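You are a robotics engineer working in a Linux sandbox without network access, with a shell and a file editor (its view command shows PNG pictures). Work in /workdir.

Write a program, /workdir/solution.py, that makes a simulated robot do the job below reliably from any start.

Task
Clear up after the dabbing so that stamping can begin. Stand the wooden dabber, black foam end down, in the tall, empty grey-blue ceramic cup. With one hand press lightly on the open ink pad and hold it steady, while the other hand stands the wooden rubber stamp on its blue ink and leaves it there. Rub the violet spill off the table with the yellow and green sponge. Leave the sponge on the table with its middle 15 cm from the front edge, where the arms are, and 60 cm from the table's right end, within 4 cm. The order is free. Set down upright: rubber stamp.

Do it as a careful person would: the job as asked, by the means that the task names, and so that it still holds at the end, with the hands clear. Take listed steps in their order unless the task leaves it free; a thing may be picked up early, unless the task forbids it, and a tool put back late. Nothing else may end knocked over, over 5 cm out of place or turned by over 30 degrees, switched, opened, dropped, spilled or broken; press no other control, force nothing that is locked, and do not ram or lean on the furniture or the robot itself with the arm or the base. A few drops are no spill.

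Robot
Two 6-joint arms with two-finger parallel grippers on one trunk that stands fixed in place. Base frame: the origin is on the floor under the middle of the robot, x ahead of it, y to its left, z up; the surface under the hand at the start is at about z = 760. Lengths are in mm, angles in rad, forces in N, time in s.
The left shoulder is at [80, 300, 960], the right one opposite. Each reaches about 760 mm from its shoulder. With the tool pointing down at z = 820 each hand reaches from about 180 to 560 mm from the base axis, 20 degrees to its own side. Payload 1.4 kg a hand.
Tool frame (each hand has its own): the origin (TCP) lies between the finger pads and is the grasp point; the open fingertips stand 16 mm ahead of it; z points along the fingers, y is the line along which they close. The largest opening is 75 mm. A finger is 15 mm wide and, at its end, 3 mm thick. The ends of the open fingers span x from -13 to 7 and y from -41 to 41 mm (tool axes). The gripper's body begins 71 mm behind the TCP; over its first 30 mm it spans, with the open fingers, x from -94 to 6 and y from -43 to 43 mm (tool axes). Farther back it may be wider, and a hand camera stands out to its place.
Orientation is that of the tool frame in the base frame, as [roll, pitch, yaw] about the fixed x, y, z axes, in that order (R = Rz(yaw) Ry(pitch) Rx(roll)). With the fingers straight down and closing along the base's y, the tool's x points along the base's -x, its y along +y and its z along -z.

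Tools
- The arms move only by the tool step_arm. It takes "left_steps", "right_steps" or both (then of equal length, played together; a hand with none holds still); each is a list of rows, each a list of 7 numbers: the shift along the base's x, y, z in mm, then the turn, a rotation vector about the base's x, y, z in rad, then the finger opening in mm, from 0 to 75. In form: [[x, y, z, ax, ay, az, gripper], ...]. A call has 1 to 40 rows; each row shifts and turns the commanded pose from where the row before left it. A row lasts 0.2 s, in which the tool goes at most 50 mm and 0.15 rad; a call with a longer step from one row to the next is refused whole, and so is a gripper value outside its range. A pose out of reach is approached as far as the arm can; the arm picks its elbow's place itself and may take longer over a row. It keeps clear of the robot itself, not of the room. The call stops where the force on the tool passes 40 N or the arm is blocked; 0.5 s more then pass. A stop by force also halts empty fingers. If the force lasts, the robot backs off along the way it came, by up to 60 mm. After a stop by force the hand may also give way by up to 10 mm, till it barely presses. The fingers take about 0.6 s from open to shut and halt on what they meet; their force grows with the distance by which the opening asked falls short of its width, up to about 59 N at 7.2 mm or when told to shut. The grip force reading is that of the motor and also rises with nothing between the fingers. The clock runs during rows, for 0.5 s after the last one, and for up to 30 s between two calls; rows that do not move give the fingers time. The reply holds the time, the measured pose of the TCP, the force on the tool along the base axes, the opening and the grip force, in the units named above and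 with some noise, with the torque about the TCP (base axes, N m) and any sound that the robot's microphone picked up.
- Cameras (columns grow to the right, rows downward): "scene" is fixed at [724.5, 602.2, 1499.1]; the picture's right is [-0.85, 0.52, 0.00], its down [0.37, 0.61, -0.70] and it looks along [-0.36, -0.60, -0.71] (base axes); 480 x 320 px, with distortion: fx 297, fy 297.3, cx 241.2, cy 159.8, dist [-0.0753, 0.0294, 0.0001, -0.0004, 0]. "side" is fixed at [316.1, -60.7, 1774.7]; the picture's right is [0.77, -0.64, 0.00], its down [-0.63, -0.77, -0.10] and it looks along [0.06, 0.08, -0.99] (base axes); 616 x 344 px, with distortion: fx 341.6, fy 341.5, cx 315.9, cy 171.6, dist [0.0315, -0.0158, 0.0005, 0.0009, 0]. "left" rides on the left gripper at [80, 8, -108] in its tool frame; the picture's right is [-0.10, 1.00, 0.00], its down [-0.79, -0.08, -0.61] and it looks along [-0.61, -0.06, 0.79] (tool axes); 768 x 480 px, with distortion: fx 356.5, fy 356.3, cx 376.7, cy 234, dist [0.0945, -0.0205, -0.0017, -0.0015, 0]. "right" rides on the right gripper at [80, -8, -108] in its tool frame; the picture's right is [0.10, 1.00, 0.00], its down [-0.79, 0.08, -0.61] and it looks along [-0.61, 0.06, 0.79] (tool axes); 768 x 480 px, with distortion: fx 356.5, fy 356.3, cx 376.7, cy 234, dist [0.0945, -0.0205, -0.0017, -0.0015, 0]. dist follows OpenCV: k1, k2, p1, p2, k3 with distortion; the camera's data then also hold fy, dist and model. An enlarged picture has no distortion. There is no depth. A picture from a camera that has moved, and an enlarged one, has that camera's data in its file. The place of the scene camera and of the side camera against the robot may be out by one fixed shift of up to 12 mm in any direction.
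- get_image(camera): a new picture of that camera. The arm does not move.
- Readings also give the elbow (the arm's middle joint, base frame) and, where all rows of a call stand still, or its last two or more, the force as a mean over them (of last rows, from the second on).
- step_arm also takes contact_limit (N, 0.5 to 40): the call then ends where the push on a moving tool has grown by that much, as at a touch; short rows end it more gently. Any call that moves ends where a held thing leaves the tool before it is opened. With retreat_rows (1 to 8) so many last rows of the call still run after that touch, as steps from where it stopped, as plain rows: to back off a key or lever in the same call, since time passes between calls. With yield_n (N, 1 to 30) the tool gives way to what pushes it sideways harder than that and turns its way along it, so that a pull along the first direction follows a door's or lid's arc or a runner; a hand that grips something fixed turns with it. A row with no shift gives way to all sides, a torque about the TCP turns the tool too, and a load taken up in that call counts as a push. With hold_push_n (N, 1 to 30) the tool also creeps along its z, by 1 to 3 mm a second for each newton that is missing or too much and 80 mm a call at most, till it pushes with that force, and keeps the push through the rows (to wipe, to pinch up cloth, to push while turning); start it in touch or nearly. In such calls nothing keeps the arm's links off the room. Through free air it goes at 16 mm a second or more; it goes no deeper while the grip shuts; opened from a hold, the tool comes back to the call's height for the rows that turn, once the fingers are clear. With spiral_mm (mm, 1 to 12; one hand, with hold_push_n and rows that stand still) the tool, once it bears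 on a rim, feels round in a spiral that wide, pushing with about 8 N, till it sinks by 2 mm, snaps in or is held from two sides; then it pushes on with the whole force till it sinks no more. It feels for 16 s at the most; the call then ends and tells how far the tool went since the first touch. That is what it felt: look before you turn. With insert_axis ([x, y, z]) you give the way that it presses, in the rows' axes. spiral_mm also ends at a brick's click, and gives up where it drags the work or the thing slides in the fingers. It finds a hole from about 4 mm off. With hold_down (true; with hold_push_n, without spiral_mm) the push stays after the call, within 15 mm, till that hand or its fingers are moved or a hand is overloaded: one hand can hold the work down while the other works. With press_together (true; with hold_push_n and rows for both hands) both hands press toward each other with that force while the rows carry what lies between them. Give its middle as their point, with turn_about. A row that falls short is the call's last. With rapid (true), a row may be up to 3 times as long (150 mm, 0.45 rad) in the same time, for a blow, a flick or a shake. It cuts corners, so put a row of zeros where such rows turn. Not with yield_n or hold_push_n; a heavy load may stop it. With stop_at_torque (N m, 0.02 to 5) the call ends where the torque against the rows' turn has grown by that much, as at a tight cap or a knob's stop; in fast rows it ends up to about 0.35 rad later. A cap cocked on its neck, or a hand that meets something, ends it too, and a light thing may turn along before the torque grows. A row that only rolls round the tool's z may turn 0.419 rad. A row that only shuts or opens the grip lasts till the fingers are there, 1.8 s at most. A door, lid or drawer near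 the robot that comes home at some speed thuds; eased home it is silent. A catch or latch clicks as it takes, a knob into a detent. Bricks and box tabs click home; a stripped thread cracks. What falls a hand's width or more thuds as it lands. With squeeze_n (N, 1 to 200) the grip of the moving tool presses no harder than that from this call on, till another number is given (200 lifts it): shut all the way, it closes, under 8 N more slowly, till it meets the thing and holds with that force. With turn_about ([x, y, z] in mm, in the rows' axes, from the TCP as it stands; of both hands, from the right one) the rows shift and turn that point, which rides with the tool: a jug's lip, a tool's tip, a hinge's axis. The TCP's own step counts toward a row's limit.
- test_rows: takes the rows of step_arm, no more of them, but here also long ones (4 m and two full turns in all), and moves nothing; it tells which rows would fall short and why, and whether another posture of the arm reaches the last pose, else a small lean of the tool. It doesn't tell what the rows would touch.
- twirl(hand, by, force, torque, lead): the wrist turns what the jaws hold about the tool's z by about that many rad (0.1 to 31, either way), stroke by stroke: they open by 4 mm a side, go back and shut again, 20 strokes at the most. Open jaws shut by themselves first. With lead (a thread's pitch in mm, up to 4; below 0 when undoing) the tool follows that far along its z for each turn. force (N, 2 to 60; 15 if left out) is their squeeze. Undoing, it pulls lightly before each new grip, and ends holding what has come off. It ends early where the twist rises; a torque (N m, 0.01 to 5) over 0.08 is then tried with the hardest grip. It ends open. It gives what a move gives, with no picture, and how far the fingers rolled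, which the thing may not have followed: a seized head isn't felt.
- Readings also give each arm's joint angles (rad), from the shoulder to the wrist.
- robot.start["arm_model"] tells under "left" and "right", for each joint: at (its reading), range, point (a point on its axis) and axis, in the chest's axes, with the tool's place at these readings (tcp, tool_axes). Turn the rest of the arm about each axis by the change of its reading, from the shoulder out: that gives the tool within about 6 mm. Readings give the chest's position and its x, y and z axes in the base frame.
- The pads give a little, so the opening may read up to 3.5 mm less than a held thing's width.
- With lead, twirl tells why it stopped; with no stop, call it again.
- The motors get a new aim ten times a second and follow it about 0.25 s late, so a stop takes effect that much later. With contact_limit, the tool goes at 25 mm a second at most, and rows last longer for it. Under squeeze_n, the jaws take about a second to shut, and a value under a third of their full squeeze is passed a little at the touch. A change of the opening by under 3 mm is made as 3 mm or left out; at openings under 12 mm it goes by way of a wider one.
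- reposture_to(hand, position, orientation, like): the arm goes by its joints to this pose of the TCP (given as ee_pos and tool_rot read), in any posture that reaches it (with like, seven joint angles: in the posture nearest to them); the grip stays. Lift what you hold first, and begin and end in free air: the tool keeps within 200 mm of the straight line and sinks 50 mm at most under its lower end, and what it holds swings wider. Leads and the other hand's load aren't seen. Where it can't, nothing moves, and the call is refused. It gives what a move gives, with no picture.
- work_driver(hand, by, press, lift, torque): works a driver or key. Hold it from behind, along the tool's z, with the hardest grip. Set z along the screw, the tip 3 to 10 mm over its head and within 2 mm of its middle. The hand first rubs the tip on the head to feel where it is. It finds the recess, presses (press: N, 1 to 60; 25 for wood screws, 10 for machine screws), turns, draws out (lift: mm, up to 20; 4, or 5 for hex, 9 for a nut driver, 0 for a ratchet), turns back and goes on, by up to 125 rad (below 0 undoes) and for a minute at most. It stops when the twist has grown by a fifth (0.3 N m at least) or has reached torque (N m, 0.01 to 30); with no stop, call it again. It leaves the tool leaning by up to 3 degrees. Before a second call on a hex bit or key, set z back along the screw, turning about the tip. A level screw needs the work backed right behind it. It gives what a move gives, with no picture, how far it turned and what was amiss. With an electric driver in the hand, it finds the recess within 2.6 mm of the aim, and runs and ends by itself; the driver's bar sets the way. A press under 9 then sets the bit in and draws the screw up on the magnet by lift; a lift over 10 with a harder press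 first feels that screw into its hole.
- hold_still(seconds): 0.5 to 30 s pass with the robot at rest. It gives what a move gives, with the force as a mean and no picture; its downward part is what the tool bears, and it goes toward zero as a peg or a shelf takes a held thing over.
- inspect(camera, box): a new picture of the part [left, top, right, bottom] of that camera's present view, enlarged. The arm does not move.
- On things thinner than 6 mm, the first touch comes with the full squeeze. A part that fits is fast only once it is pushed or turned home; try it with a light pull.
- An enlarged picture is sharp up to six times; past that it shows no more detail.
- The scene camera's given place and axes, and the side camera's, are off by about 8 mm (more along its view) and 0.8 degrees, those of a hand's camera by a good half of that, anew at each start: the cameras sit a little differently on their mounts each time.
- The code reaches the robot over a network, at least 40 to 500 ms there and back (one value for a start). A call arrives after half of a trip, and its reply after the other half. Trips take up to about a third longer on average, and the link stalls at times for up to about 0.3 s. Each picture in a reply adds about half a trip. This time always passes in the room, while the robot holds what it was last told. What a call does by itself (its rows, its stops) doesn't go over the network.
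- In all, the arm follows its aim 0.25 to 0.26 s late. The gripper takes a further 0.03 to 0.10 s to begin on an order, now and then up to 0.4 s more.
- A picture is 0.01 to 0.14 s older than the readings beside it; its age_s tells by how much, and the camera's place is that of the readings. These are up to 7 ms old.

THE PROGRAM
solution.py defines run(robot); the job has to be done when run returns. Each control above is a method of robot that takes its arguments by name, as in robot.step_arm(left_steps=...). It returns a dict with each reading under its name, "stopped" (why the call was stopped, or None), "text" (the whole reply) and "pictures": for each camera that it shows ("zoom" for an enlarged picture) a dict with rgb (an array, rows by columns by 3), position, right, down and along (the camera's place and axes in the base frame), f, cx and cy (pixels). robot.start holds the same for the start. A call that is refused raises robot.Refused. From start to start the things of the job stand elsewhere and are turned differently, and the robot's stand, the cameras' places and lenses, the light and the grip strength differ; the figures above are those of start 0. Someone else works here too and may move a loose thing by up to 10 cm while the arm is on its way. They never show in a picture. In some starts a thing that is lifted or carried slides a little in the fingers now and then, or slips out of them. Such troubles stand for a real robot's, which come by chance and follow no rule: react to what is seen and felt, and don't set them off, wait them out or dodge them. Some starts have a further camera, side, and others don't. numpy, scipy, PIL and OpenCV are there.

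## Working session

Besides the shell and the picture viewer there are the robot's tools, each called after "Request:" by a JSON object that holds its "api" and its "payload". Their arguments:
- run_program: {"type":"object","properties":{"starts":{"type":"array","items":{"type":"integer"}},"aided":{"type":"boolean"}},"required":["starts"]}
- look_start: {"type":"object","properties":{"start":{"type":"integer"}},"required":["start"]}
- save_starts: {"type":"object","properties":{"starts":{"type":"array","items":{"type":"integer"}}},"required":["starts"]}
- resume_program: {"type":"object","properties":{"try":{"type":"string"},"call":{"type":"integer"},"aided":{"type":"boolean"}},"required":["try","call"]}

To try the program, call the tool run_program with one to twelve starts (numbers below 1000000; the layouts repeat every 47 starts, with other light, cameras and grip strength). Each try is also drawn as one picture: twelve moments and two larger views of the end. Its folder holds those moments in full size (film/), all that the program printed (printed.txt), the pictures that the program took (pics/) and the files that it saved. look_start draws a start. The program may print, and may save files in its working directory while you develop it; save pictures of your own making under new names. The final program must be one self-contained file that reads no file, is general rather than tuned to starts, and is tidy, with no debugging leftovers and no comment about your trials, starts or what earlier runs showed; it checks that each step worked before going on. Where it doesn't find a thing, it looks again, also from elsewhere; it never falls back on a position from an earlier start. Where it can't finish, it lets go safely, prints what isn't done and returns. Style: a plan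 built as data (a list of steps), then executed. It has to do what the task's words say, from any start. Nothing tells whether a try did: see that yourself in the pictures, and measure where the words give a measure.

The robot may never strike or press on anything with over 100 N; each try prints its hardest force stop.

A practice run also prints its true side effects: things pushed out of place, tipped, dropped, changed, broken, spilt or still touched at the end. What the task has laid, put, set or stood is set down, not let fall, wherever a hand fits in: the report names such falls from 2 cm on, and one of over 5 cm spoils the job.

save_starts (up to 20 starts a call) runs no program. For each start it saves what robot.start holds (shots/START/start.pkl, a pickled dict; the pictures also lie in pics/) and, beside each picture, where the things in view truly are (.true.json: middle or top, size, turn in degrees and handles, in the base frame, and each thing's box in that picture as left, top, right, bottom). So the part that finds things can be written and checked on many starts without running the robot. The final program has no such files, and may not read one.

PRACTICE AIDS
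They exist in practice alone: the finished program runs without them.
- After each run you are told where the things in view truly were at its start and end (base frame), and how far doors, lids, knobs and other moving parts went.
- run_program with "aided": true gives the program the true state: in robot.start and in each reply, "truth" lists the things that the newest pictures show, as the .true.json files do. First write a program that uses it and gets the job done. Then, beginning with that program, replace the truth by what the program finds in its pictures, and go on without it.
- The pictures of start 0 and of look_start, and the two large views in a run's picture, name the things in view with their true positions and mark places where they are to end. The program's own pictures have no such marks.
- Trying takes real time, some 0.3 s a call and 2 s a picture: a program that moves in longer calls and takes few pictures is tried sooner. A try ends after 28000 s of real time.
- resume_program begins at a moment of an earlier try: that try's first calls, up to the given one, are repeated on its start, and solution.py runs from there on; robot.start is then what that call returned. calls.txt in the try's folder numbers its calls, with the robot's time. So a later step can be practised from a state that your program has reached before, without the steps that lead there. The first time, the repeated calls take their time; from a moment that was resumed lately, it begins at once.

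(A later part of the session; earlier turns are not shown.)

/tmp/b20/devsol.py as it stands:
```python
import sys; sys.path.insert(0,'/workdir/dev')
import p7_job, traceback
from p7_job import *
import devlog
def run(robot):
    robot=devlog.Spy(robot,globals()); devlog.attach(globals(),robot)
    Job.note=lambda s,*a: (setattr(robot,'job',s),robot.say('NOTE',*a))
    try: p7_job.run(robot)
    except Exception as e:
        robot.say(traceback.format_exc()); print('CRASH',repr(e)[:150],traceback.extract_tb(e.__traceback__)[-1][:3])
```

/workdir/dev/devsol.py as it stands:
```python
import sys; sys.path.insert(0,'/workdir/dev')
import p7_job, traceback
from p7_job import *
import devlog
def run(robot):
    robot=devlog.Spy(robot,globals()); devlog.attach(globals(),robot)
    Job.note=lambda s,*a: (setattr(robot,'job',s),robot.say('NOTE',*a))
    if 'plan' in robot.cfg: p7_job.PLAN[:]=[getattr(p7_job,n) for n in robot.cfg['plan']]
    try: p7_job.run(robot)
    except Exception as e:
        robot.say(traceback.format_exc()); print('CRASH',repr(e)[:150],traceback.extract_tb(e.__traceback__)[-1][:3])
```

```bash
cd /workdir; python3 - <<'EOF'
from PIL import Image
import glob
d='runs/053_start858260/'
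fs=[d+'pics/188_left.png',glob.glob(d+'film/09_*')[0],d+'pics/205_scene.png',d+'pics/206_left.png',d+'pics/209_left.png',d+'pics/221_right.png']
M=Image.new('RGB',(768*3,480*2))
for i,f in enumerate(fs): M.paste(Image.open(f).convert('RGB').resize((768,480)),((i%3)*768,(i//3)*480))
M.save('dev/v.png')
EOF
cat runs/053_start858260/pics/188_left.json | head -c 900; echo; grep -n "clutter\|CLUTTER" solution.py; sed -n 330,372p solution.py
```

```text
{"position": [514.5, 293.2, 983.2], "right": [0.9178, 0.3865, 0.0901], "down": [0.0257, -0.2846, 0.9583], "along": [0.3961, -0.8773, -0.2712], "f": 356.5, "cx": 376.7, "cy": 234.0, "fy": 356.3, "dist": [0.0945, -0.0205, -0.0017, -0.0015, 0], "model": "radial", "age_s": 0.02}
531:SOLIDS["clutter"] = [(np.array([560.0, -800.0, 90.0]), np.array([320.0, 320.0, 90.0]), 0.0)]
870:        fixtures = [("stand", Pose(np.zeros(3)))] + [("clutter", self.front)] * (self.front is not None)
        scores.setdefault(colour, []).extend(ramp(inside - outside, 0.05, 0.45)[seen])
        shown.setdefault(colour, []).extend(seen)
    means = [np.mean(scores[colour]) for colour in scores if np.mean(shown[colour]) > 0.3]
    if not means:
        return 0.0, 0.0
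    return float(0.5 * np.mean(means) + 0.5 * np.min(means)), float(np.concatenate(list(shown.values())).mean())


def slide_shape(view, parts, pose, span):
    """Slides a shape over the picture by up to span pixels; gives the best overlap and its pose."""
    pixels = [view.project(pose(points)) for _, points in parts]
    every = np.vstack(pixels)
    shrink = max(1.0, np.ptp(every, axis=0).max() / 44)
    corner = every.min(0) - 4 * shrink
    size = np.ceil(np.ptp(every, axis=0) / shrink).astype(int) + 9
    margin = int(np.ceil(span / shrink))
    warp = np.array([[shrink, 0, corner[0] - margin * shrink], [0, shrink, corner[1] - margin * shrink]])
    total = 0.0
    colours = list(dict.fromkeys(colour for colour, _ in parts))
    for colour in colours:
        mask = np.zeros(size[::-1], np.uint8)
        for (other, _), p in zip(parts, pixels):
            if other == colour or (colour, other) == ("dark", "wood"):
                hull = cv2.convexHull(np.round((p - corner) / shrink * 16).astype(np.int32))
                cv2.fillConvexPoly(mask, hull, 255 * (other == colour), cv2.LINE_8, 4)
        inner = (mask > 0).astype(np.float32)
        ring = cv2.dilate(inner, np.ones((7, 7), np.uint8)) - inner
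        window = cv2.warpAffine(view.colour(colour) * view.open, warp, tuple(size + 2 * margin),
                                flags=cv2.INTER_LINEAR | cv2.WARP_INVERSE_MAP)
        kernel = inner / max(inner.sum(), 1) - 0.8 * ring / max(ring.sum(), 1)
        total = total + cv2.matchTemplate(window, kernel, cv2.TM_CCORR) / len(colours)
    _, best, _, place = cv2.minMaxLoc(total)
    middle = pose(middle_of(parts))
    old = view.project(middle)
    rays = view.rays([old, old + (np.array(place) - margin) * shrink])
    return best, pose.shifted((rays[1] - rays[0]) * norm(middle - view.eye.at))


# ---------------------------------------------------------------- the fingers in a hand's picture

# Sections of a finger along the tool's z: (z, far side in x, thickness).
FINGER = [(15.5, -5, 2.5), (5, -14.5, 4.0), (-14, -27.5, 7.7), (-35, -41, 17.3), (-52, -52, 22.3)]
```

View /workdir/dev/v.png

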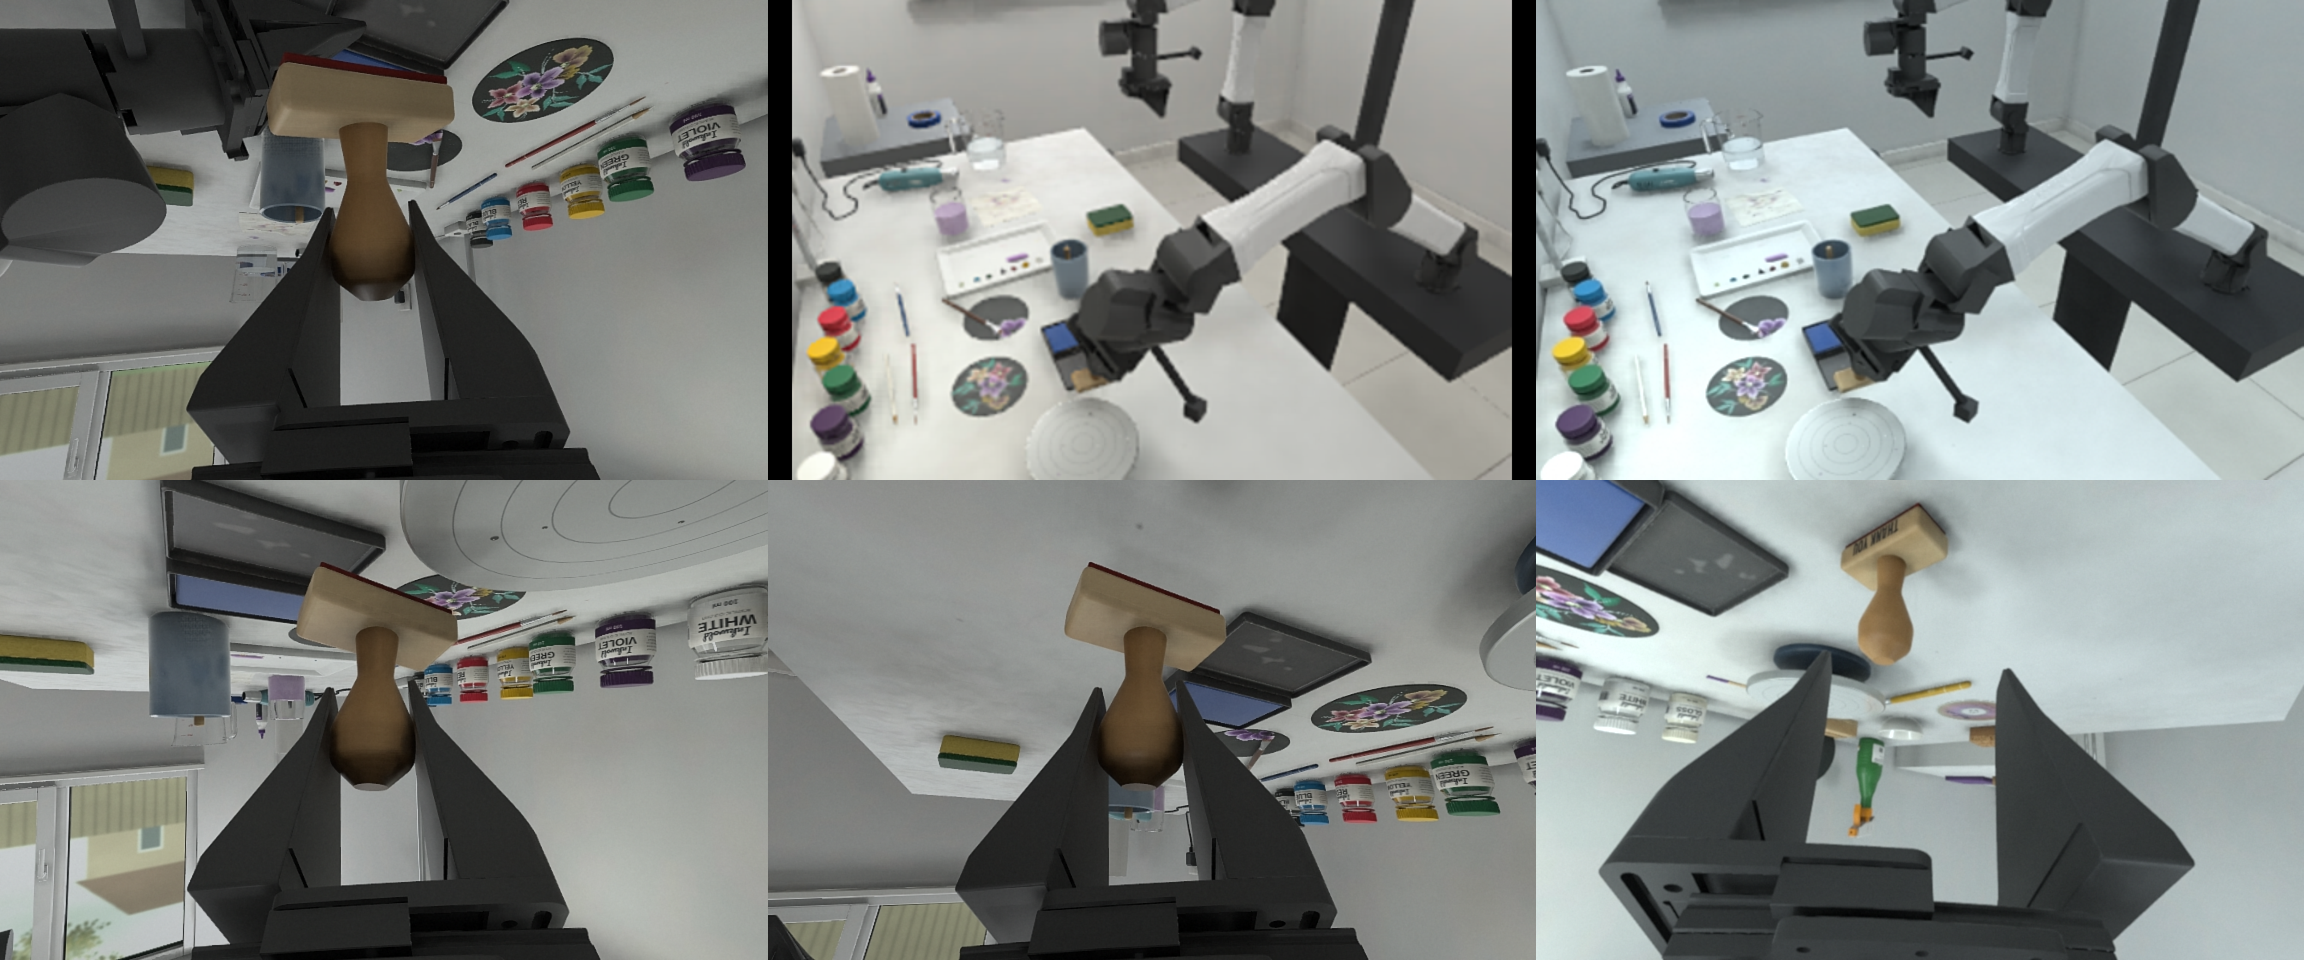

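```bash
cd /workdir; sed -n 1262,1640p solution.py
```

```text
    def lookout(self, hand, points, near=None, avoid=(), but=(), steep=0.6):
        """A pose from which a hand's camera sees some points well, if possible close to another pose."""
        middle, mount = points.mean(0), self.mount[hand]
        toward = bearing(middle - arm_base(hand))
        turns = [aimed(toward + rad(heading), rad(tilt))
                 for heading in range(-60, 61, 20) for tilt in range(-10, 61, 12)]
        if near is not None:
            turns += [near.turn @ spin([0, rad(less), 0]) for less in (0, 10, 20, 30)]
        sights = np.array([away * spin([-rad(side), 0, 0]) @ spin([0, -rad(up), 0]) @ UP
                           for away in (170, 215, 265, 320) for side in (-20, 0, 20) for up in (13, 20, 26)])
        turns = np.array(turns)[:, None]
        tools = Pose.row([Pose(middle - (turns @ (sights + mount.at)[..., None])[..., 0], turns)])
        local = tools.inverse()(points) - mount.at
        up, side = np.arctan2(-local[..., 0], local[..., 2]), np.arctan2(local[..., 1], local[..., 2])
        shown = ramp(up, rad(3), rad(8)) * ramp(up, rad(40), rad(30)) * ramp(np.abs(side), rad(42), rad(34))
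        low = tools.at[:, 2] < TABLE_Z + 70
        ease = np.where((shown.mean(1) > 0.4) & ~low, 1.0, 0.0)
        ease[ease > 0] = self.arms.ease(hand, tools[ease > 0], self.arms.opening[hand])
        if not ease.any():
            raise Setback(f"the {hand} hand cannot get a view")
        tools, shown, ease = tools[ease > 0], shown[ease > 0], ease[ease > 0]
        eyes = tools(mount.at)
        rays = points[:, None] + (eyes[:, None, None] - points[:, None]) * np.linspace(0.05, 0.7, 9)[:, None]
        gaps = [distance_to(name, pose, rays) for name, pose in self.arms.standing(but).items()]
        if hand in self.arms.held:
            name, grip = self.arms.held[hand]
            gaps.append(distance_to(name, grip, (rays - tools.at[:, None, None]) @ tools.turn[:, None]))
        gaps.append(ball_gap(rays.reshape(-1, 1, 3), np.zeros(1), self.arms.balls(OTHER[hand])).reshape(rays.shape[:3]))
        shown = shown * ramp(np.min(gaps, (0, 3)), 2, 12)
        for name, pose in self.arms.standing([*but, "pad"]).items():
            shown *= 0.7 + 0.3 * ramp(distance_to(name, pose, 2 * points[:, None] - rays).min(2), 2, 12)
        away = norm(eyes - middle, axis=1)
        from_above = ramp((eyes[:, 2] - middle[2]) / away, steep - 0.4, steep)
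        score = 3 * shown.mean(1) + 3 * np.sqrt(ease) + 1.5 * from_above - away / 400
        if near is not None:
            score -= 0.7 * norm(spin_between(tools.turn, near.turn), axis=1) + norm(tools.at - near.at, axis=1) / 300
        for pose in avoid:
            score -= ramp(norm(eyes - pose(mount.at), axis=1), 160, 40)
        return tools[int(np.argmax(score))]

    def locate(self, hand, name, near=None):
        """Brings a hand's camera to a thing and measures its place, from several sides if need be."""
        tried = []
        for attempt in range(4):
            before = self.belief.middle(name)
            points = self.belief.things[name](shape_points(name, 12))
            tried.append(self.lookout(hand, points, None if attempt > 1 else near, tried, [name]))
            self.arms.travel(hand, tried[-1])
            seen = self.look(hand, name)[1]
            shift = self.belief.middle(name) - before
            if seen and norm(shift) > 45:
                tried, near = [], None if near is None else near.shifted(shift)
            elif seen > 0.4:
                return
            elif attempt > 0:
                self.arms.park(hand)
                self.survey([name], scan=attempt > 1)
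        raise Setback(f"the {name} is not seen")

    def find(self, name):
        """Makes sure that a thing's place is known."""
        if name in self.belief.lost and self.survey([name], scan=False):
            place = self.belief.middle(name)
            self.locate(min(SIDE, key=lambda hand: norm(place - arm_base(hand))), name)


# ---------------------------------------------------------------- taking and setting down

def grasps_at(heights, headings, tilts, liked, leans=(0,)):
    """Tool poses on a thing's upright axis, and how much each is disliked; a lean lowers one finger."""
    height, *angles = (x.ravel() for x in np.meshgrid(heights, headings, tilts, leans))
    heading, tilt, lean = rad(angles)
    turns = aimed(heading, tilt) @ spin(np.outer(lean, [1, 0, 0]))
    useful = (height == heights[0]) | (np.abs(np.sin(heading)) < 0.1)
    return (Pose(np.outer(height + 19 * np.abs(lean), UP) + turns @ [3.0, 0, 0], turns)[useful],
            (0.25 * np.abs(tilt - rad(liked)) + 2 * np.abs(lean) + 0.2 * (height != heights[0]))[useful])


GRASPS = {"dabber": grasps_at((90, 66, 44), range(0, 360, 10), range(-140, 141, 10), 35),
          "stamp": grasps_at((61,), range(0, 360, 10), range(-130, 131, 7), 30),
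          "sponge": grasps_at((24,), (0, 180), range(-45, 46, 5), 15, range(-16, 17, 4))}
# Finger openings to take a thing, to hold it and to leave it, and the least and most at which it is held.
GRIPS = {"dabber": (46, 0, 30, 3, 13), "stamp": (66, 0, 60, 22, 35), "sponge": (75, 24, 75, 17, 40)}
SQUEEZE = 35
FINGERTIP = np.array([[-5.0, 0, 15.5], [7.0, 0, 15.5]])


def backed_off(tools, share=1.0):
    """The poses from which the fingers go round a thing."""
    return tools.shifted(share * (22 * UP - 40 * tools.turn[..., 2]))


def seated(name, grasps):
    """The grasps once a thing has settled in the fingers: the sponge turns its flat sides to them."""
    if name != "sponge":
        return grasps
    across = grasps.turn[..., 1]
    return Pose(grasps.at, spin(np.cross(across, np.sign(across[..., 1:2]) * [0, 1, 0])) @ grasps.turn)


def tip_height(tools):
    """How far the fingertips are above the table."""
    return tools(FINGERTIP)[..., 2].min(-1) - TABLE_Z


def pairs(poses, grasps):
    return Pose.row([Pose(poses.at[:, None], poses.turn[:, None]) * grasps])


# Where a thing is to go. poses() gives the poses that will do; the support is looked at first; the thing comes
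# down from rise above; other holds the balls of the other arm, if that is yet to move.
Target = namedtuple("Target", "poses support rise other", defaults=(None, 40, None))


class Handler:
    """Takes things and sets them down."""

    def __init__(self, belief, arms, eyes):
        self.belief, self.arms, self.eyes = belief, arms, eyes
        self.blot = np.zeros((0, 3))

    def over_rim(self, tools):
        """How much higher the tool must stay for the opened fingers to clear the cup's rim."""
        balls = gripper_balls(GRIPS["dabber"][2])[:FINGER_BALLS]
        middles = self.belief.things["cup"].inverse()(tools(balls[:, :3]))
        near = np.abs(norm(middles[..., :2], axis=-1) - 32.5) < balls[:, 3] + 6
        return np.where(near, CUP_RIM + 2 + balls[:, 3] - middles[..., 2], 0).max(-1).clip(0)

    def floor(self, name, pose):
        """How high above the table the fingertips must stay at a thing: it may have fallen onto the pad."""
        height = self.eyes.support(pose(MIDDLE[name]))
        return height + 3 if height else 0.0

    def ease(self, hand, name, poses, grasps, support=None, rise=40, other=None):
        """A table of how easily a thing at each pose is taken or left with each grasp."""
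        tools = pairs(poses, grasps)
        ease = np.where(np.abs(tools.turn[:, 2, 1]) < 0.3, 1.0, 0.0)
        if support == "cup":
            ease *= ramp(self.over_rim(tools), 15, 0)
        opening = GRIPS[name][2 if support else 0]
        touching = (name, "pad" if self.floor(name, poses[0]) else support)
        for stage in (tools, tools.shifted(rise * UP), backed_off(tools)):
            if ease.any():
                there = self.arms.ease(hand, stage[ease > 0], opening, touching, other)
                ease[ease > 0] = np.minimum(ease[ease > 0], there)
        return ease.reshape(len(poses), len(grasps))

    def face(self, name):
        """How a thing is to rest: upright, but the sponge as it lies."""
        return RESTS[name][int(name == "sponge" and self.belief.things[name].turn[2, 2] < 0)][0]

    def grasps(self, name, pose):
        """The grasps for a thing that rests in that pose, raised till the fingertips are above what it lies on."""
        tools = pose * self.face(name) * GRASPS[name][0]
        lift = self.floor(name, pose) + 1 - tip_height(tools)
        return pose.inverse() * tools.shifted(np.outer(lift.clip(0, 20), UP))

    def takings(self, hand, name):
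        """The grasps for a thing where it is, and how easy and how disliked each of them is."""
        pose = self.belief.things[name]
        grasps = self.grasps(name, pose)
        dislike = GRASPS[name][1] + np.abs((pose * grasps).turn[:, 2, 1])
        return grasps, self.ease(hand, name, Pose.row([pose]), grasps)[0], dislike

    def choose(self, hands, name, leave):
        """The best way to move a thing, with leave(hand, grasps) to rate the other end: (ease, hand, grasp)."""
        choices = []
        for hand in hands:
            grasps, take, dislike = self.takings(hand, name)
            other = np.zeros(len(take))
            if take.any():
                other[take > 0] = leave(hand, seated(name, grasps[take > 0])).max(0)
            ease = np.minimum(take, other)
            score = np.where(ease > 0, ease + 0.15 * (take + other) - dislike, -9)
            choices.append((score.max(), ease[np.argmax(score)], hand, grasps[np.argmax(score)]))
        return max(choices, key=lambda choice: choice[0])[1:]

    def leaving(self, name, target):
        return lambda hand, grasps: self.ease(hand, name, target.poses(), grasps,
                                              target.support, target.rise, target.other)

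    def lies(self, name):
        return abs(self.belief.things[name].turn[2, 2]) < 0.7

    def free_spots(self, name, lying=False):
        """Poses for a thing on the bare table near the front edge: upright, or lying as it does now."""
        places = patch(self.arms.front, np.arange(75, 260, 45), np.arange(-300, 301, 60)).reshape(-1, 3)
        others = self.arms.standing([name])
        room = np.min([distance_to(other, pose, places + 8 * UP) for other, pose in others.items()], 0)
        if len(self.blot):
            room = np.minimum(room, norm(places[:, None] - self.blot, axis=2).min(1))
        places = places[room > min(70, room.max() - 1)]
        places = places[np.argsort(norm(places - (self.belief.middle(name) + WORK_AREA) / 2, axis=1))[:10]]
        rest = resting(name, self.belief.things[name].turn) if lying else self.face(name)
        return Pose.row([all_round(place, 45) for place in places]) * rest

    def stopover(self, name, leave, first_hands, hands, lying=False):
        """The best place to put a thing so that it can be taken anew: (ease, target).

        For one that lies it is some gain to have its top point more toward the robot.
        """
        spots = self.free_spots(name, lying)
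        anew = self.grasps(name, spots[0])

        def reach(hand, grasps, ease):
            good = np.argsort(-ease)[:np.count_nonzero(ease > 0.5 * ease.max())]
            good = good[::1 + len(good) // 60]
            return np.minimum(self.ease(hand, name, spots, seated(name, grasps[good])), ease[good]).max(1, initial=0)

        even = anew[np.abs((spots[0] * anew).turn[:, 2, 1]) < 0.1]
        there = np.max([reach(hand, *self.takings(hand, name)[:2]) for hand in first_hands], 0)
        onward = np.max([reach(hand, even, leave(hand, even).max(0)) for hand in hands], 0)
        onward = np.maximum(onward, lying * (0.25 - 0.14 * spots.turn[:, 0, 2]))
        best = np.argmax(np.minimum(there, onward) + 0.1 * (there + onward))
        return min(there[best], onward[best]), Target(lambda: spots[[best]])

    def rearrange(self, name, leave, hands, ease=0.0):
        """Puts a thing down anew if that brings it within better reach; one that lies may have to be turned first."""
        better, spot = self.stopover(name, leave, SIDE, hands)
        if better <= ease + 0.1 and self.lies(name):
            upright = self.free_spots(name)[::3]
            better, spot = self.stopover(name, self.leaving(name, Target(lambda: upright)), SIDE, SIDE, lying=True)
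        if better > ease + 0.1:
            self.arms.park(self.bring(name, spot, list(SIDE), stopovers=0))
        return better > ease + 0.1

    def take(self, hand, name, grasp):
        """Takes a thing that the hand has just looked at and lifts it; tells whether it was still there."""
        arms, things = self.arms, self.belief.things
        _, shut, _, thinnest, thickest = GRIPS[name]
        before = self.belief.middle(name)
        arms.travel(hand, backed_off(things[name] * grasp), 6.0)
        if not self.eyes.look(hand, name)[1] or norm(self.belief.middle(name) - before) > 15:
            return False
        arms.arrive(hand, backed_off(things[name] * grasp, 0.65), 4.0, 10)
        self.eyes.look(hand)
        arms.line_up(hand, things[name] * grasp)
        arms.arrive(hand, things[name] * grasp, 2.5, 8)
        if tip_height(things[name] * grasp) < self.floor(name, things[name]) + 2:
            arms.touch_down(hand, 1.0, 3)
        arms.grip(hand, shut, 5, squeeze_n=SQUEEZE)
        if not (arms.holds(hand) and thinnest < arms.width(hand) < thickest):
            arms.grip(hand, GRIPS[name][0])
            self.withdraw(hand, name)
            self.belief.put(name, things[name], 30)
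            return False
        grip = seated(name, things[name].inverse() * arms.tool(hand)).inverse()
        arms.held[hand] = name, grip.shifted([0, -grip(grasp.at)[1], 0])
        arms.dropped.discard(name)
        arms.rise(hand, 40)
        return True

    def pick(self, name, leave, hands, stopovers=3):
        """Gets a thing into one of the hands with a grasp that leave() rates well; gives the hand."""
        for hand, (held, grip) in list(self.arms.held.items()):
            if held == name and hand in hands and leave(hand, Pose.row([grip.inverse()])).max() > 0:
                return hand
            self.put_aside(hand)
            self.arms.park(hand)
        self.eyes.find(name)
        looked = None
        for _ in range(9):
            ease, hand, grasp = self.choose(hands, name, leave)
            if looked in hands and hand != looked:
                ease, hand, grasp = max((ease - 0.2, hand, grasp), self.choose([looked], name, leave),
                                        key=lambda choice: choice[0])
            if ease < 0.2 and stopovers and self.rearrange(name, leave, hands, ease):
                looked, stopovers = None, stopovers - 1
                continue
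            if ease <= 0:
                raise Setback(f"the {name} is out of reach")
            if hand != looked:
                if OTHER[hand] in hands:
                    self.arms.park(OTHER[hand])
                self.arms.opening[hand] = GRIPS[name][0]
                self.eyes.locate(hand, name, self.belief.things[name] * grasp)
                looked = hand
            elif self.take(hand, name, grasp):
                return hand
            else:
                self.eyes.locate(hand, name, self.belief.things[name] * grasp)
        raise Setback(f"the {name} could not be taken")

    def landing(self, hand, target):
        """The best tool pose to leave the thing, as it is held, at a target: (ease, pose).

        A hand drifts toward its shoulder as it rises, and must not press a finger into the sponge's side by that.
        """
        name, grip = self.arms.held[hand]
        tools = target.poses() * grip.inverse()
        ease = self.leaving(name, target)(hand, Pose.row([grip.inverse()]))[:, 0]
        turn = norm(spin_between(tools.turn, self.arms.tool(hand).turn), axis=1)
        outward = (tools.at - arm_base(hand)) * FLAT
        sideways = np.abs((tools.turn[..., 1] * outward).sum(1)) / norm(outward, axis=1)
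        score = np.minimum(ease, 5 * ease - 1) - 0.1 * turn - 1.4 * sideways * (name == "sponge")
        best = np.argmax(np.where(ease > 0, score, -9))
        return ease[best], tools[best]

    def hover(self, hand, target):
        """Carries the held thing to just above its target, and makes sure that the support is still there."""
        arms = self.arms
        for _ in range(3):
            if target.support:
                self.eyes.locate(hand, target.support, self.landing(hand, target)[1].shifted(target.rise * UP))
            else:
                self.eyes.look(hand)
            ease, tool = self.landing(hand, target)
            if ease <= 0:
                raise Setback(f"the {arms.held[hand][0]} cannot be brought to its place as it is held")
            arms.travel(hand, tool.shifted(target.rise * UP), 6.0)
            if not target.support:
                self.eyes.look(hand)
            if not target.support or self.eyes.unmoved(hand, target.support):
                return
        raise Setback(f"the {target.support} is not where it was seen")

    def set_down(self, hand, target, guard=lambda: None):
        """Stands the held thing at its target, unless guard() objects, opens the fingers and backs off."""
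        arms = self.arms
        self.hover(hand, target)
        name, grip = arms.held[hand]
        tools, now = target.poses() * grip.inverse(), arms.tool(hand)
        away = norm(tools.at - now.at, axis=1) + 100 * norm(spin_between(tools.turn, now.turn), axis=1)
        tool = tools[np.argmin(away)]
        arms.arrive(hand, tool.shifted(target.rise * UP), 3.0)
        arms.arrive(hand, tool.shifted(14 * UP), 3.0, 10)
        guard()
        arms.touch_down(hand, 2.2, 13)
        if arms.tool(hand).at[2] > tool.at[2] + 20:
            raise Setback(f"the {name} does not get down to its place")
        if target.support == "cup":
            self.belief.put("cup", self.belief.things["cup"], 5)
        self.release(hand, tool)

    def release(self, hand, tool):
        """Opens the fingers, with the tool taken to be at that pose, and lifts them off."""
        name, grip = self.arms.held.pop(hand)
        self.belief.put(name, tool * grip, 6)
        self.arms.grip(hand, GRIPS[name][2], 4)
        self.withdraw(hand, name)

    def withdraw(self, hand, name):
        """Lifts the open fingers off a thing.

        The sponge's top edge catches on a fingertip that brushes it. So the fingers are centred just below that
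        edge, and if the sponge comes up with them all the same, it is lowered again.
        """
        arms, centre, aside = self.arms, self.arms.tool(hand), None
        if name != "sponge":
            return arms.rise(hand, 40)
        for _ in range(5):
            arms.arrive(hand, centre.shifted((18 - tip_height(centre)) * UP), 6, 6)
            arms.line_up(hand, centre if aside is None else arms.tool(hand).shifted(aside))
            arms.arrive(hand, arms.tool(hand).shifted(50 * UP), 10, 10)
            shift, centre = self.eyes.carried_along(hand, name), arms.tool(hand)
            if shift[2] < 10:
                return
            self.belief.put(name, self.belief.things[name].shifted(shift * FLAT), 8)
            aside = 8 * np.sign(centre.inverse()(self.belief.middle(name) + shift[2] * UP)[1]) * centre.turn[:, 1]
        raise Setback("the sponge stays caught on a finger")

    def bring(self, name, target, hands, stopovers=3):
        """Brings a thing to its target; gives the hand that did it."""
        hand = self.pick(name, self.leaving(name, target), hands, stopovers)
        self.set_down(hand, target)
        return hand

    def put_aside(self, hand):
        """Stands the held thing on a free spot of the table."""
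        spots = self.free_spots(self.arms.held[hand][0])
        self.set_down(hand, Target(lambda: spots))


# ---------------------------------------------------------------- the job

FROM_FRONT, FROM_RIGHT = 150.0, 600.0
PRESS, RUB = 3.0, 1.0
SPONGE_GAP = 10.0
# Where a fingertip may press the pad, and how much each place is disliked: in the lid, else at the case's corners.
```

```bash
cd /workdir; sed -n 1640,1830p solution.py; cat runs/053_start858260/pics/206_left.json | head -c 300; echo "dict(noside=True)" > dev/cfg.txt; cp dev/devsol.py solution.py
```

```text
# Where a fingertip may press the pad, and how much each place is disliked: in the lid, else at the case's corners.
PRESS_POINTS = ([([x, y, 2.0], 0.002 * abs(x) + 0.003 * abs(y - 38)) for x in (-32, 0, 32) for y in (25, 38, 50)]
                + [([x, y, 16.0], 0.45) for x in (-46, 46) for y in (-63, -9)])
# Strokes across the blot, then a loop round it, and a wider one for what the wet strokes have pushed out.
LOOP = np.array([(1, -1, 0), (1, 0, 0), (1, 1, 0), (0, 1, 0), (-1, 1, 0), (-1, 0, 0), (-1, -1, 0), (0, -1, 0)])
RUB_PATTERN = np.vstack([np.outer([0, 0.4, -0.4, 0.7, -0.7], [0, 1, 0]),
                         0.7 * LOOP, 1.15 * LOOP, 1.15 * LOOP[:2], [0, 0, 0]])
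CUP_MOUTH = turned((27, CUP_RIM))


class Job:
    """The steps of the job, and the check of each."""

    def __init__(self, robot):
        self.belief = Belief()
        self.arms = Arms(robot, self.belief)
        self.eyes = Eyes(robot, self.belief, self.arms)
        self.handler = Handler(self.belief, self.arms, self.eyes)
        self.dabbing = self.presser = None
        self.spill = np.zeros((0, 3))
        self.end_seen = self.stamped = self.rubbed = self.wet_known = False

    def park(self):
        """Takes the free hands out of the way; one that is hemmed in goes last."""
        hands = sorted(set(SIDE) - set(self.arms.held), key=lambda hand: -self.arms.tool(hand).at[2])
        for hand in hands:
            with suppress(Setback):
                self.arms.park(hand)
        for hand in hands:
            self.arms.park(hand)

    # Looking over the table

    def look_over(self):
        for hand in SIDE:
            self.arms.rise(hand, max(960 - self.arms.tool(hand).at[2], 10))
        self.park()
        missing = self.eyes.survey(list(SHAPES))
        views = [self.eyes.look(hand)[0] for hand in SIDE] + [self.eyes.view(camera) for camera in self.eyes.fixed]
        length, front = find_edge(views, on_table(WORK_AREA), np.arange(-400, 100, 5.0), np.arange(-600, 600, 12.0),
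                                  rad(np.arange(-60, 61, 1.0)))
        if missing or length < 150:
            raise Setback(f"not found: {missing or 'the front edge'}")
        self.arms.front = front
        for seen, view in enumerate(chain(views, self.eyes.scan()), 1):
            self.spill = self.handler.blot = max(self.spill, find_spill(view, self.strip()), key=len)
            if seen >= len(views) and len(self.spill) > 100:
                break
        self.park()

    def strip(self):
        return patch(self.arms.front, np.arange(0, 300, 3.0), np.arange(-450, 450, 3.0))

    def all_found(self):
        return len(self.spill) > 0

    # The dabber

    def stand_dabber(self):
        into_cup = Target(lambda: all_round(self.belief.things["cup"].at + CUP_FLOOR * UP, 10), "cup", 115)
        self.dabbing = self.handler.pick("dabber", self.handler.leaving("dabber", into_cup), list(SIDE))
        self.handler.set_down(self.dabbing, into_cup)

    def wood_in_cup(self, view):
        """The area of wood that a view shows in the cup's mouth."""
        cup, inside = self.belief.things["cup"], np.zeros(view.open.shape, np.uint8)
        cv2.fillConvexPoly(inside, cv2.convexHull(view.project(cup(CUP_MOUTH)).astype(np.int32)), 1)
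        return (view.colour("wood") * inside * view.open).sum() / view.scale(cup.at + CUP_RIM * UP) ** 2

    def dabber_in_cup(self):
        """Looks into the cup for the dabber's handle, from several sides if need be."""
        belief, hand, tried = self.belief, self.dabbing, []
        if hand is None or "dabber" not in self.arms.standing():
            return False
        if norm((belief.middle("dabber") - belief.middle("cup"))[:2]) < 40:
            belief.lost.add("dabber")
        for _ in range(3):
            cup = belief.things["cup"](shape_points("cup", 12))
            tried.append(self.eyes.lookout(hand, cup, avoid=tried, but=["cup", "dabber"], steep=0.8))
            self.arms.travel(hand, tried[-1])
            area = self.wood_in_cup(self.eyes.look(hand, "cup")[0])
            if area > 25:
                del belief.things["dabber"]
                return True
        if "dabber" in belief.lost:
            belief.lose("dabber", belief.things["dabber"])
        return False

    # The stamp

    def onto_ink(self, other=None):
        return Target(lambda: self.belief.things["pad"] * all_round(INK, 180), "pad", other=other)

    def pressings(self, hand):
        """Poses in which a hand's shut fingers can press the pad, how easily, and how much each is disliked."""
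        degrees = np.meshgrid(range(-60, 61, 10), range(0, 73, 6), (-85, -60, 0, 60, 85))
        heading, tilt, roll = rad(degrees).reshape(3, -1)
        pad, tools, dislike = self.belief.things["pad"], [], []
        for point, cost in PRESS_POINTS:
            turns = aimed(bearing(pad(point) - arm_base(hand)) + heading, tilt, roll)
            lowest = FINGERTIP[np.argmin(turns[:, 2] @ FINGERTIP.T, axis=1)]
            tools.append(Pose(pad(point) - (turns @ lowest[..., None])[..., 0], turns))
            dislike.append(cost + 0.1 * np.abs(tilt - rad(30)) + 0.03 * np.abs(roll))
        tools, dislike, stamp = Pose.row(tools), np.concatenate(dislike), pad(INK + shape_points("stamp", 120))
        stamp = stamp, np.full(len(stamp), -15.0)
        ease = np.minimum(*(self.arms.ease(hand, tools.shifted(up * UP), 0, ["pad"], stamp, ["stamp"])
                            for up in (-3, 30)))
        best = np.argsort(np.where(ease > 0, dislike - ease, 9))[:min(np.count_nonzero(ease), 2000)]
        best = best[::1 + len(best) // 500]
        return tools[best], ease[best], dislike[best]

    def stampings(self, hand):
        """Good poses in which a hand leaves the stamp on the ink, each with its worth; a change of grasp costs."""
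        if hand in self.arms.held:
            grasps, take, dislike = Pose.row([self.arms.held[hand][1].inverse()]), 1.0, 0.0
        else:
            grasps, take, dislike = self.handler.takings(hand, "stamp")
        target = self.onto_ink(self.arms.balls(OTHER[hand], Pose.row([self.arms.rest(OTHER[hand])])))
        leave = self.handler.leaving("stamp", target)(hand, grasps)
        direct = np.minimum(take, leave) + (take > 0.2)
        worth = np.where(leave > 0, np.maximum(direct, leave + 0.4) - dislike - 1, -9).ravel()
        order = np.argsort(-worth)[:np.count_nonzero(worth > max(worth.max() - 0.6, -2))]
        return [(worth[k], pairs(target.poses(), grasps)[k]) for k in order[::1 + len(order) // 24]]

    def plan_press(self, hand):
        """The best way for a hand to press the pad while the other one stamps: (score, pose)."""
        presses, alone, dislike = self.pressings(hand)
        choice = (-9.0, None)
        for worth, tool in self.stampings(OTHER[hand]) if len(presses) else ():
            stamper = self.arms.balls(OTHER[hand], Pose.row([tool, tool.shifted(45 * UP), backed_off(tool)]), 60)
            ease = np.minimum(alone, self.arms.ease(hand, presses, 0, ["pad"], stamper, ["stamp"]))
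            score = np.where(ease > 0, 2 * np.minimum(ease, 0.4) + 0.6 * ease - dislike + worth, -9)
            if score.max() > choice[0]:
                choice = (score.max(), presses[np.argmax(score)])
        return choice

    def pressing_arm(self, press):
        if press is None:
            raise Setback("the pad cannot be held while the stamp is stood on it")
        return self.arms.balls(self.presser, Pose.row([press]), 0)

    def take_stamp(self):
        """Takes the stamp with the hand and the grasp that leave the other hand room to press the pad."""
        self.stamped = False
        self.park()
        self.eyes.find("stamp")
        self.park()
        plans = {hand: self.plan_press(hand) for hand in SIDE}
        self.presser = max(plans, key=lambda hand: plans[hand][0])
        target = self.onto_ink(self.pressing_arm(plans[self.presser][1]))
        self.eyes.look(self.handler.pick("stamp", self.handler.leaving("stamp", target), [OTHER[self.presser]]))

    def hold_pad(self):
        arms, things, hand = self.arms, self.belief.things, self.presser
        arms.opening[hand] = 0.0
        for _ in range(4):
            press = self.plan_press(hand)[1]
            arms.give_way(OTHER[hand], self.pressing_arm(press))
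            on_pad = things["pad"].inverse() * press
            self.eyes.locate(hand, "pad", press.shifted(40 * UP))
            if norm((things["pad"] * on_pad).at - press.at) < 15:
                arms.travel(hand, (things["pad"] * on_pad).shifted(30 * UP), 4.0)
                if self.eyes.unmoved(hand, "pad"):
                    arms.bear_on(hand, things["pad"] * on_pad, PRESS, 30, hold_down=True)
                    self.belief.put("pad", things["pad"], 5)
                    return self.check_hold()
        raise Setback("the pad does not stay where it was seen")

    def check_hold(self):
        """Objects unless the pressing fingers are on the pad, at its height, and push."""
        tool, push = self.arms.tool(self.presser), self.arms.readings[self.presser + "_ft_force"][2]
        x, y, _ = self.belief.things["pad"].inverse()(min(tool(FINGERTIP), key=lambda tip: tip[2]))
        at_height = 6 < tip_height(tool) < 28 if y < 0 else tip_height(tool) < 14
        if abs(x) > 60 or abs(y) > 76 or not at_height or push < 2:
            raise Setback("the pad is not held")

    def stand_stamp(self):
        self.handler.set_down(OTHER[self.presser], self.onto_ink(), self.check_hold)
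        self.stamped = True

    def release_pad(self):
        self.arms.park(OTHER[self.presser])
        self.arms.lift_off(self.presser)

    def stamp_on_ink(self):
        if not self.stamped:
            return False
        self.park()
        self.eyes.locate(OTHER[self.presser], "stamp")
        self.eyes.unmoved(OTHER[self.presser], "pad")
        stamp = self.belief.things["pad"].inverse() * self.belief.things["stamp"]
{"position": [581.3, 325.8, 877.6], "right": [0.8871, 0.4554, 0.0746], "down": [-0.0352, -0.0945, 0.9949], "along": [0.4601, -0.8853, -0.0678], "f": 356.5, "cx": 376.7, "cy": 234.0, "fy": 356.3, "dist": [0.0945, -0.0205, -0.0017, -0.0015, 0], "model": "radial", "age_s": 0.044}
```

Request:
{"api": "run_program", "payload": {"starts": [858260,459806,624614], "aided": true}}

```text
start 858260: the program ran to its end; ended at 299 s after 183 calls; force stops 0; side effects: none; picture: runs/054_start858260/film.png
truly, at the start (base frame, mm): varnish dabber middle [463.0, 189.0, 810.0], turned -66.0 degrees; brush pot middle [591.0, -82.0, 807.0], turned -40.0 degrees; rubber stamp middle [490.0, 360.0, 799.0], turned 72.0 degrees; ink pad middle [629.0, 84.0, 768.0], turned 0.0 degrees; ink pad top [629.0, 48.0, 774.0], turned 0.0 degrees; sponge middle [390.0, -275.0, 776.0]; craft table top [688.0, -50.0, 760.0], turned -90.0 degrees; yellow wide brush middle [660.0, 409.0, 765.0], turned 3.0 degrees; paint rag middle [637.0, -466.0, 761.0], its own corners [[556.0, -399.0, 761.0], [575.0, -546.0, 763.0], [717.0, -531.0, 767.0], [704.0, -386.0, 762.0]], 100% lying open; turntable plate middle [700.0, 280.0, 801.0], turned to -0.0 degrees (shut 0.0, open 360.0); painting turntable middle [700.0, 280.0, 776.0], turned -90.0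 degrees; paint palette middle [694.0, -247.0, 765.0], turned -89.0 degrees; old silver disc middle [640.0, 530.0, 761.0], turned -78.0 degrees; yellow wide brush bristles middle [753.0, 414.0, 766.0], turned to 0.3 degrees (shut 0.0, open 65.0); rinse jar middle [770.0, -415.0, 805.0], turned -90.0 degrees; half-painted disc middle [746.0, -69.0, 761.0], turned 12.0 degrees
truly, at the end (base frame, mm): varnish dabber middle [595.0, -75.0, 816.0], turned -65.0 degrees; brush pot middle [589.0, -81.0, 807.0], turned -39.0 degrees; rubber stamp middle [628.0, 48.0, 813.0], turned 1.0 degrees; ink pad middle [629.0, 83.0, 768.0], turned 0.0 degrees; ink pad top [628.0, 47.0, 774.0], turned 0.0 degrees; sponge middle [439.0, -258.0, 776.0]; craft table top [688.0, -50.0, 760.0], turned -90.0 degrees; paint rag middle [637.0, -466.0, 761.0], its own corners [[556.0, -399.0, 761.0], [575.0, -546.0, 763.0], [717.0, -531.0, 767.0], [704.0, -386.0, 762.0]], 100% lying open
truly, parts that move: turntable plate turns from 0 (shut) to 360 (open) degrees: -0 at the start, -0 to -0 on the way, -0 at the end; yellow wide brush bristles turns from 0 (shut) to 65 (open) degrees: 0.3 at the start, 0.3 to 0.3 on the way, 0.3 at the end; brown flat brush bristles turns from 0 (shut) to 65 (open) degrees: 0.2 at the start, 0.2 to 0.2 on the way, 0.2 at the end; blue round brush bristles turns from 0 (shut) to 65 (open) degrees: 0.3 at the start, 0.3 to 0.3 on the way, 0.3 at the end

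start 459806: the program ran to its end; ended at 316 s after 197 calls; force stops 0; side effects: none; picture: runs/054_start459806/film.png
truly, at the start (base frame, mm): varnish dabber middle [429.0, 142.0, 810.0], turned 17.0 degrees; brush pot middle [566.0, -17.0, 807.0], turned -171.0 degrees; rubber stamp middle [545.0, 365.0, 799.0], turned -37.0 degrees; ink pad middle [630.0, 130.0, 768.0], turned -31.0 degrees; ink pad top [611.0, 99.0, 774.0], turned -31.0 degrees; sponge middle [513.0, -170.0, 776.0]; craft table top [738.0, 0.0, 760.0], turned -90.0 degrees; paint rag middle [687.0, -416.0, 761.0], its own corners [[606.0, -349.0, 761.0], [625.0, -496.0, 763.0], [767.0, -481.0, 767.0], [754.0, -336.0, 762.0]], 100% lying open; turntable plate middle [750.0, 330.0, 801.0], turned to -0.0 degrees (shut 0.0, open 360.0); painting turntable middle [750.0, 330.0, 776.0], turned -90.0 degrees; yellow wide brush middle [710.0, 459.0, 765.0], turned 3.0 degrees; paint palette middle [744.0, -197.0, 765.0], turned -89.0 degrees; old silver disc middle [690.0, 580.0, 761.0], turned -78.0 degrees; rinse jar middle [820.0, -365.0, 805.0], turned -90.0 degrees
truly, at the end (base frame, mm): varnish dabber middle [575.0, -10.0, 816.0], turned 28.0 degrees; brush pot middle [568.0, -15.0, 807.0], turned -174.0 degrees; rubber stamp middle [607.0, 103.0, 813.0], turned -33.0 degrees; ink pad middle [629.0, 130.0, 768.0], turned -32.0 degrees; ink pad top [610.0, 100.0, 774.0], turned -32.0 degrees; sponge middle [500.0, -201.0, 776.0]; craft table top [738.0, 0.0, 760.0], turned -90.0 degrees
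truly, parts that move: turntable plate turns from 0 (shut) to 360 (open) degrees: -0 at the start, -0 to -0 on the way, -0 at the end; brown flat brush bristles turns from 0 (shut) to 65 (open) degrees: 0.2 at the start, 0.2 to 0.2 on the way, 0.2 at the end; blue round brush bristles turns from 0 (shut) to 65 (open) degrees: 0.3 at the start, 0.3 to 0.3 on the way, 0.3 at the end; yellow wide brush bristles turns from 0 (shut) to 65 (open) degrees: 0.3 at the start, 0.3 to 0.3 on the way, 0.3 at the end

start 624614: the program ran to its end; ended at 304 s after 186 calls; force stops 0; side effects: none; picture: runs/054_start624614/film.png
truly, at the start (base frame, mm): varnish dabber middle [405.0, 234.0, 810.0], turned -151.0 degrees; brush pot middle [596.0, -70.0, 807.0], turned -104.0 degrees; rubber stamp middle [490.0, 294.0, 799.0], turned -127.0 degrees; ink pad middle [509.0, 104.0, 768.0], turned 119.0 degrees; ink pad top [541.0, 122.0, 774.0], turned 119.0 degrees; sponge middle [486.0, -176.0, 776.0]; craft table top [738.0, -50.0, 760.0], turned -90.0 degrees; yellow wide brush middle [710.0, 409.0, 765.0], turned 3.0 degrees; paint rag middle [687.0, -466.0, 761.0], its own corners [[606.0, -399.0, 761.0], [625.0, -546.0, 763.0], [767.0, -531.0, 767.0], [754.0, -386.0, 762.0]], 100% lying open; turntable plate middle [750.0, 280.0, 801.0], turned to -0.0 degrees (shut 0.0, open 360.0); paint palette middle [744.0, -247.0, 765.0], turned -89.0 degrees; painting turntable middle [750.0, 280.0, 776.0], turned -90.0 degrees; old silver disc middle [690.0, 530.0, 761.0], turned -78.0 degrees; yellow wide brush bristles middle [803.0, 414.0, 766.0], turned to 0.3 degrees (shut 0.0, open 65.0); rinse jar middle [820.0, -415.0, 805.0], turned -90.0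 degrees
truly, at the end (base frame, mm): varnish dabber middle [601.0, -66.0, 816.0], turned -175.0 degrees; brush pot middle [596.0, -70.0, 807.0], turned -104.0 degrees; rubber stamp middle [541.0, 130.0, 813.0], turned 116.0 degrees; ink pad middle [512.0, 106.0, 768.0], turned 118.0 degrees; ink pad top [544.0, 123.0, 774.0], turned 118.0 degrees; sponge middle [489.0, -259.0, 776.0]; craft table top [738.0, -50.0, 760.0], turned -90.0 degrees
truly, parts that move: turntable plate turns from 0 (shut) to 360 (open) degrees: -0 at the start, -0 to -0 on the way, -0 at the end; yellow wide brush bristles turns from 0 (shut) to 65 (open) degrees: 0.3 at the start, 0.3 to 0.3 on the way, 0.3 at the end; brown flat brush bristles turns from 0 (shut) to 65 (open) degrees: 0.2 at the start, 0.2 to 0.2 on the way, 0.2 at the end; blue round brush bristles turns from 0 (shut) to 65 (open) degrees: 0.3 at the start, 0.3 to 0.3 on the way, 0.3 at the end
```

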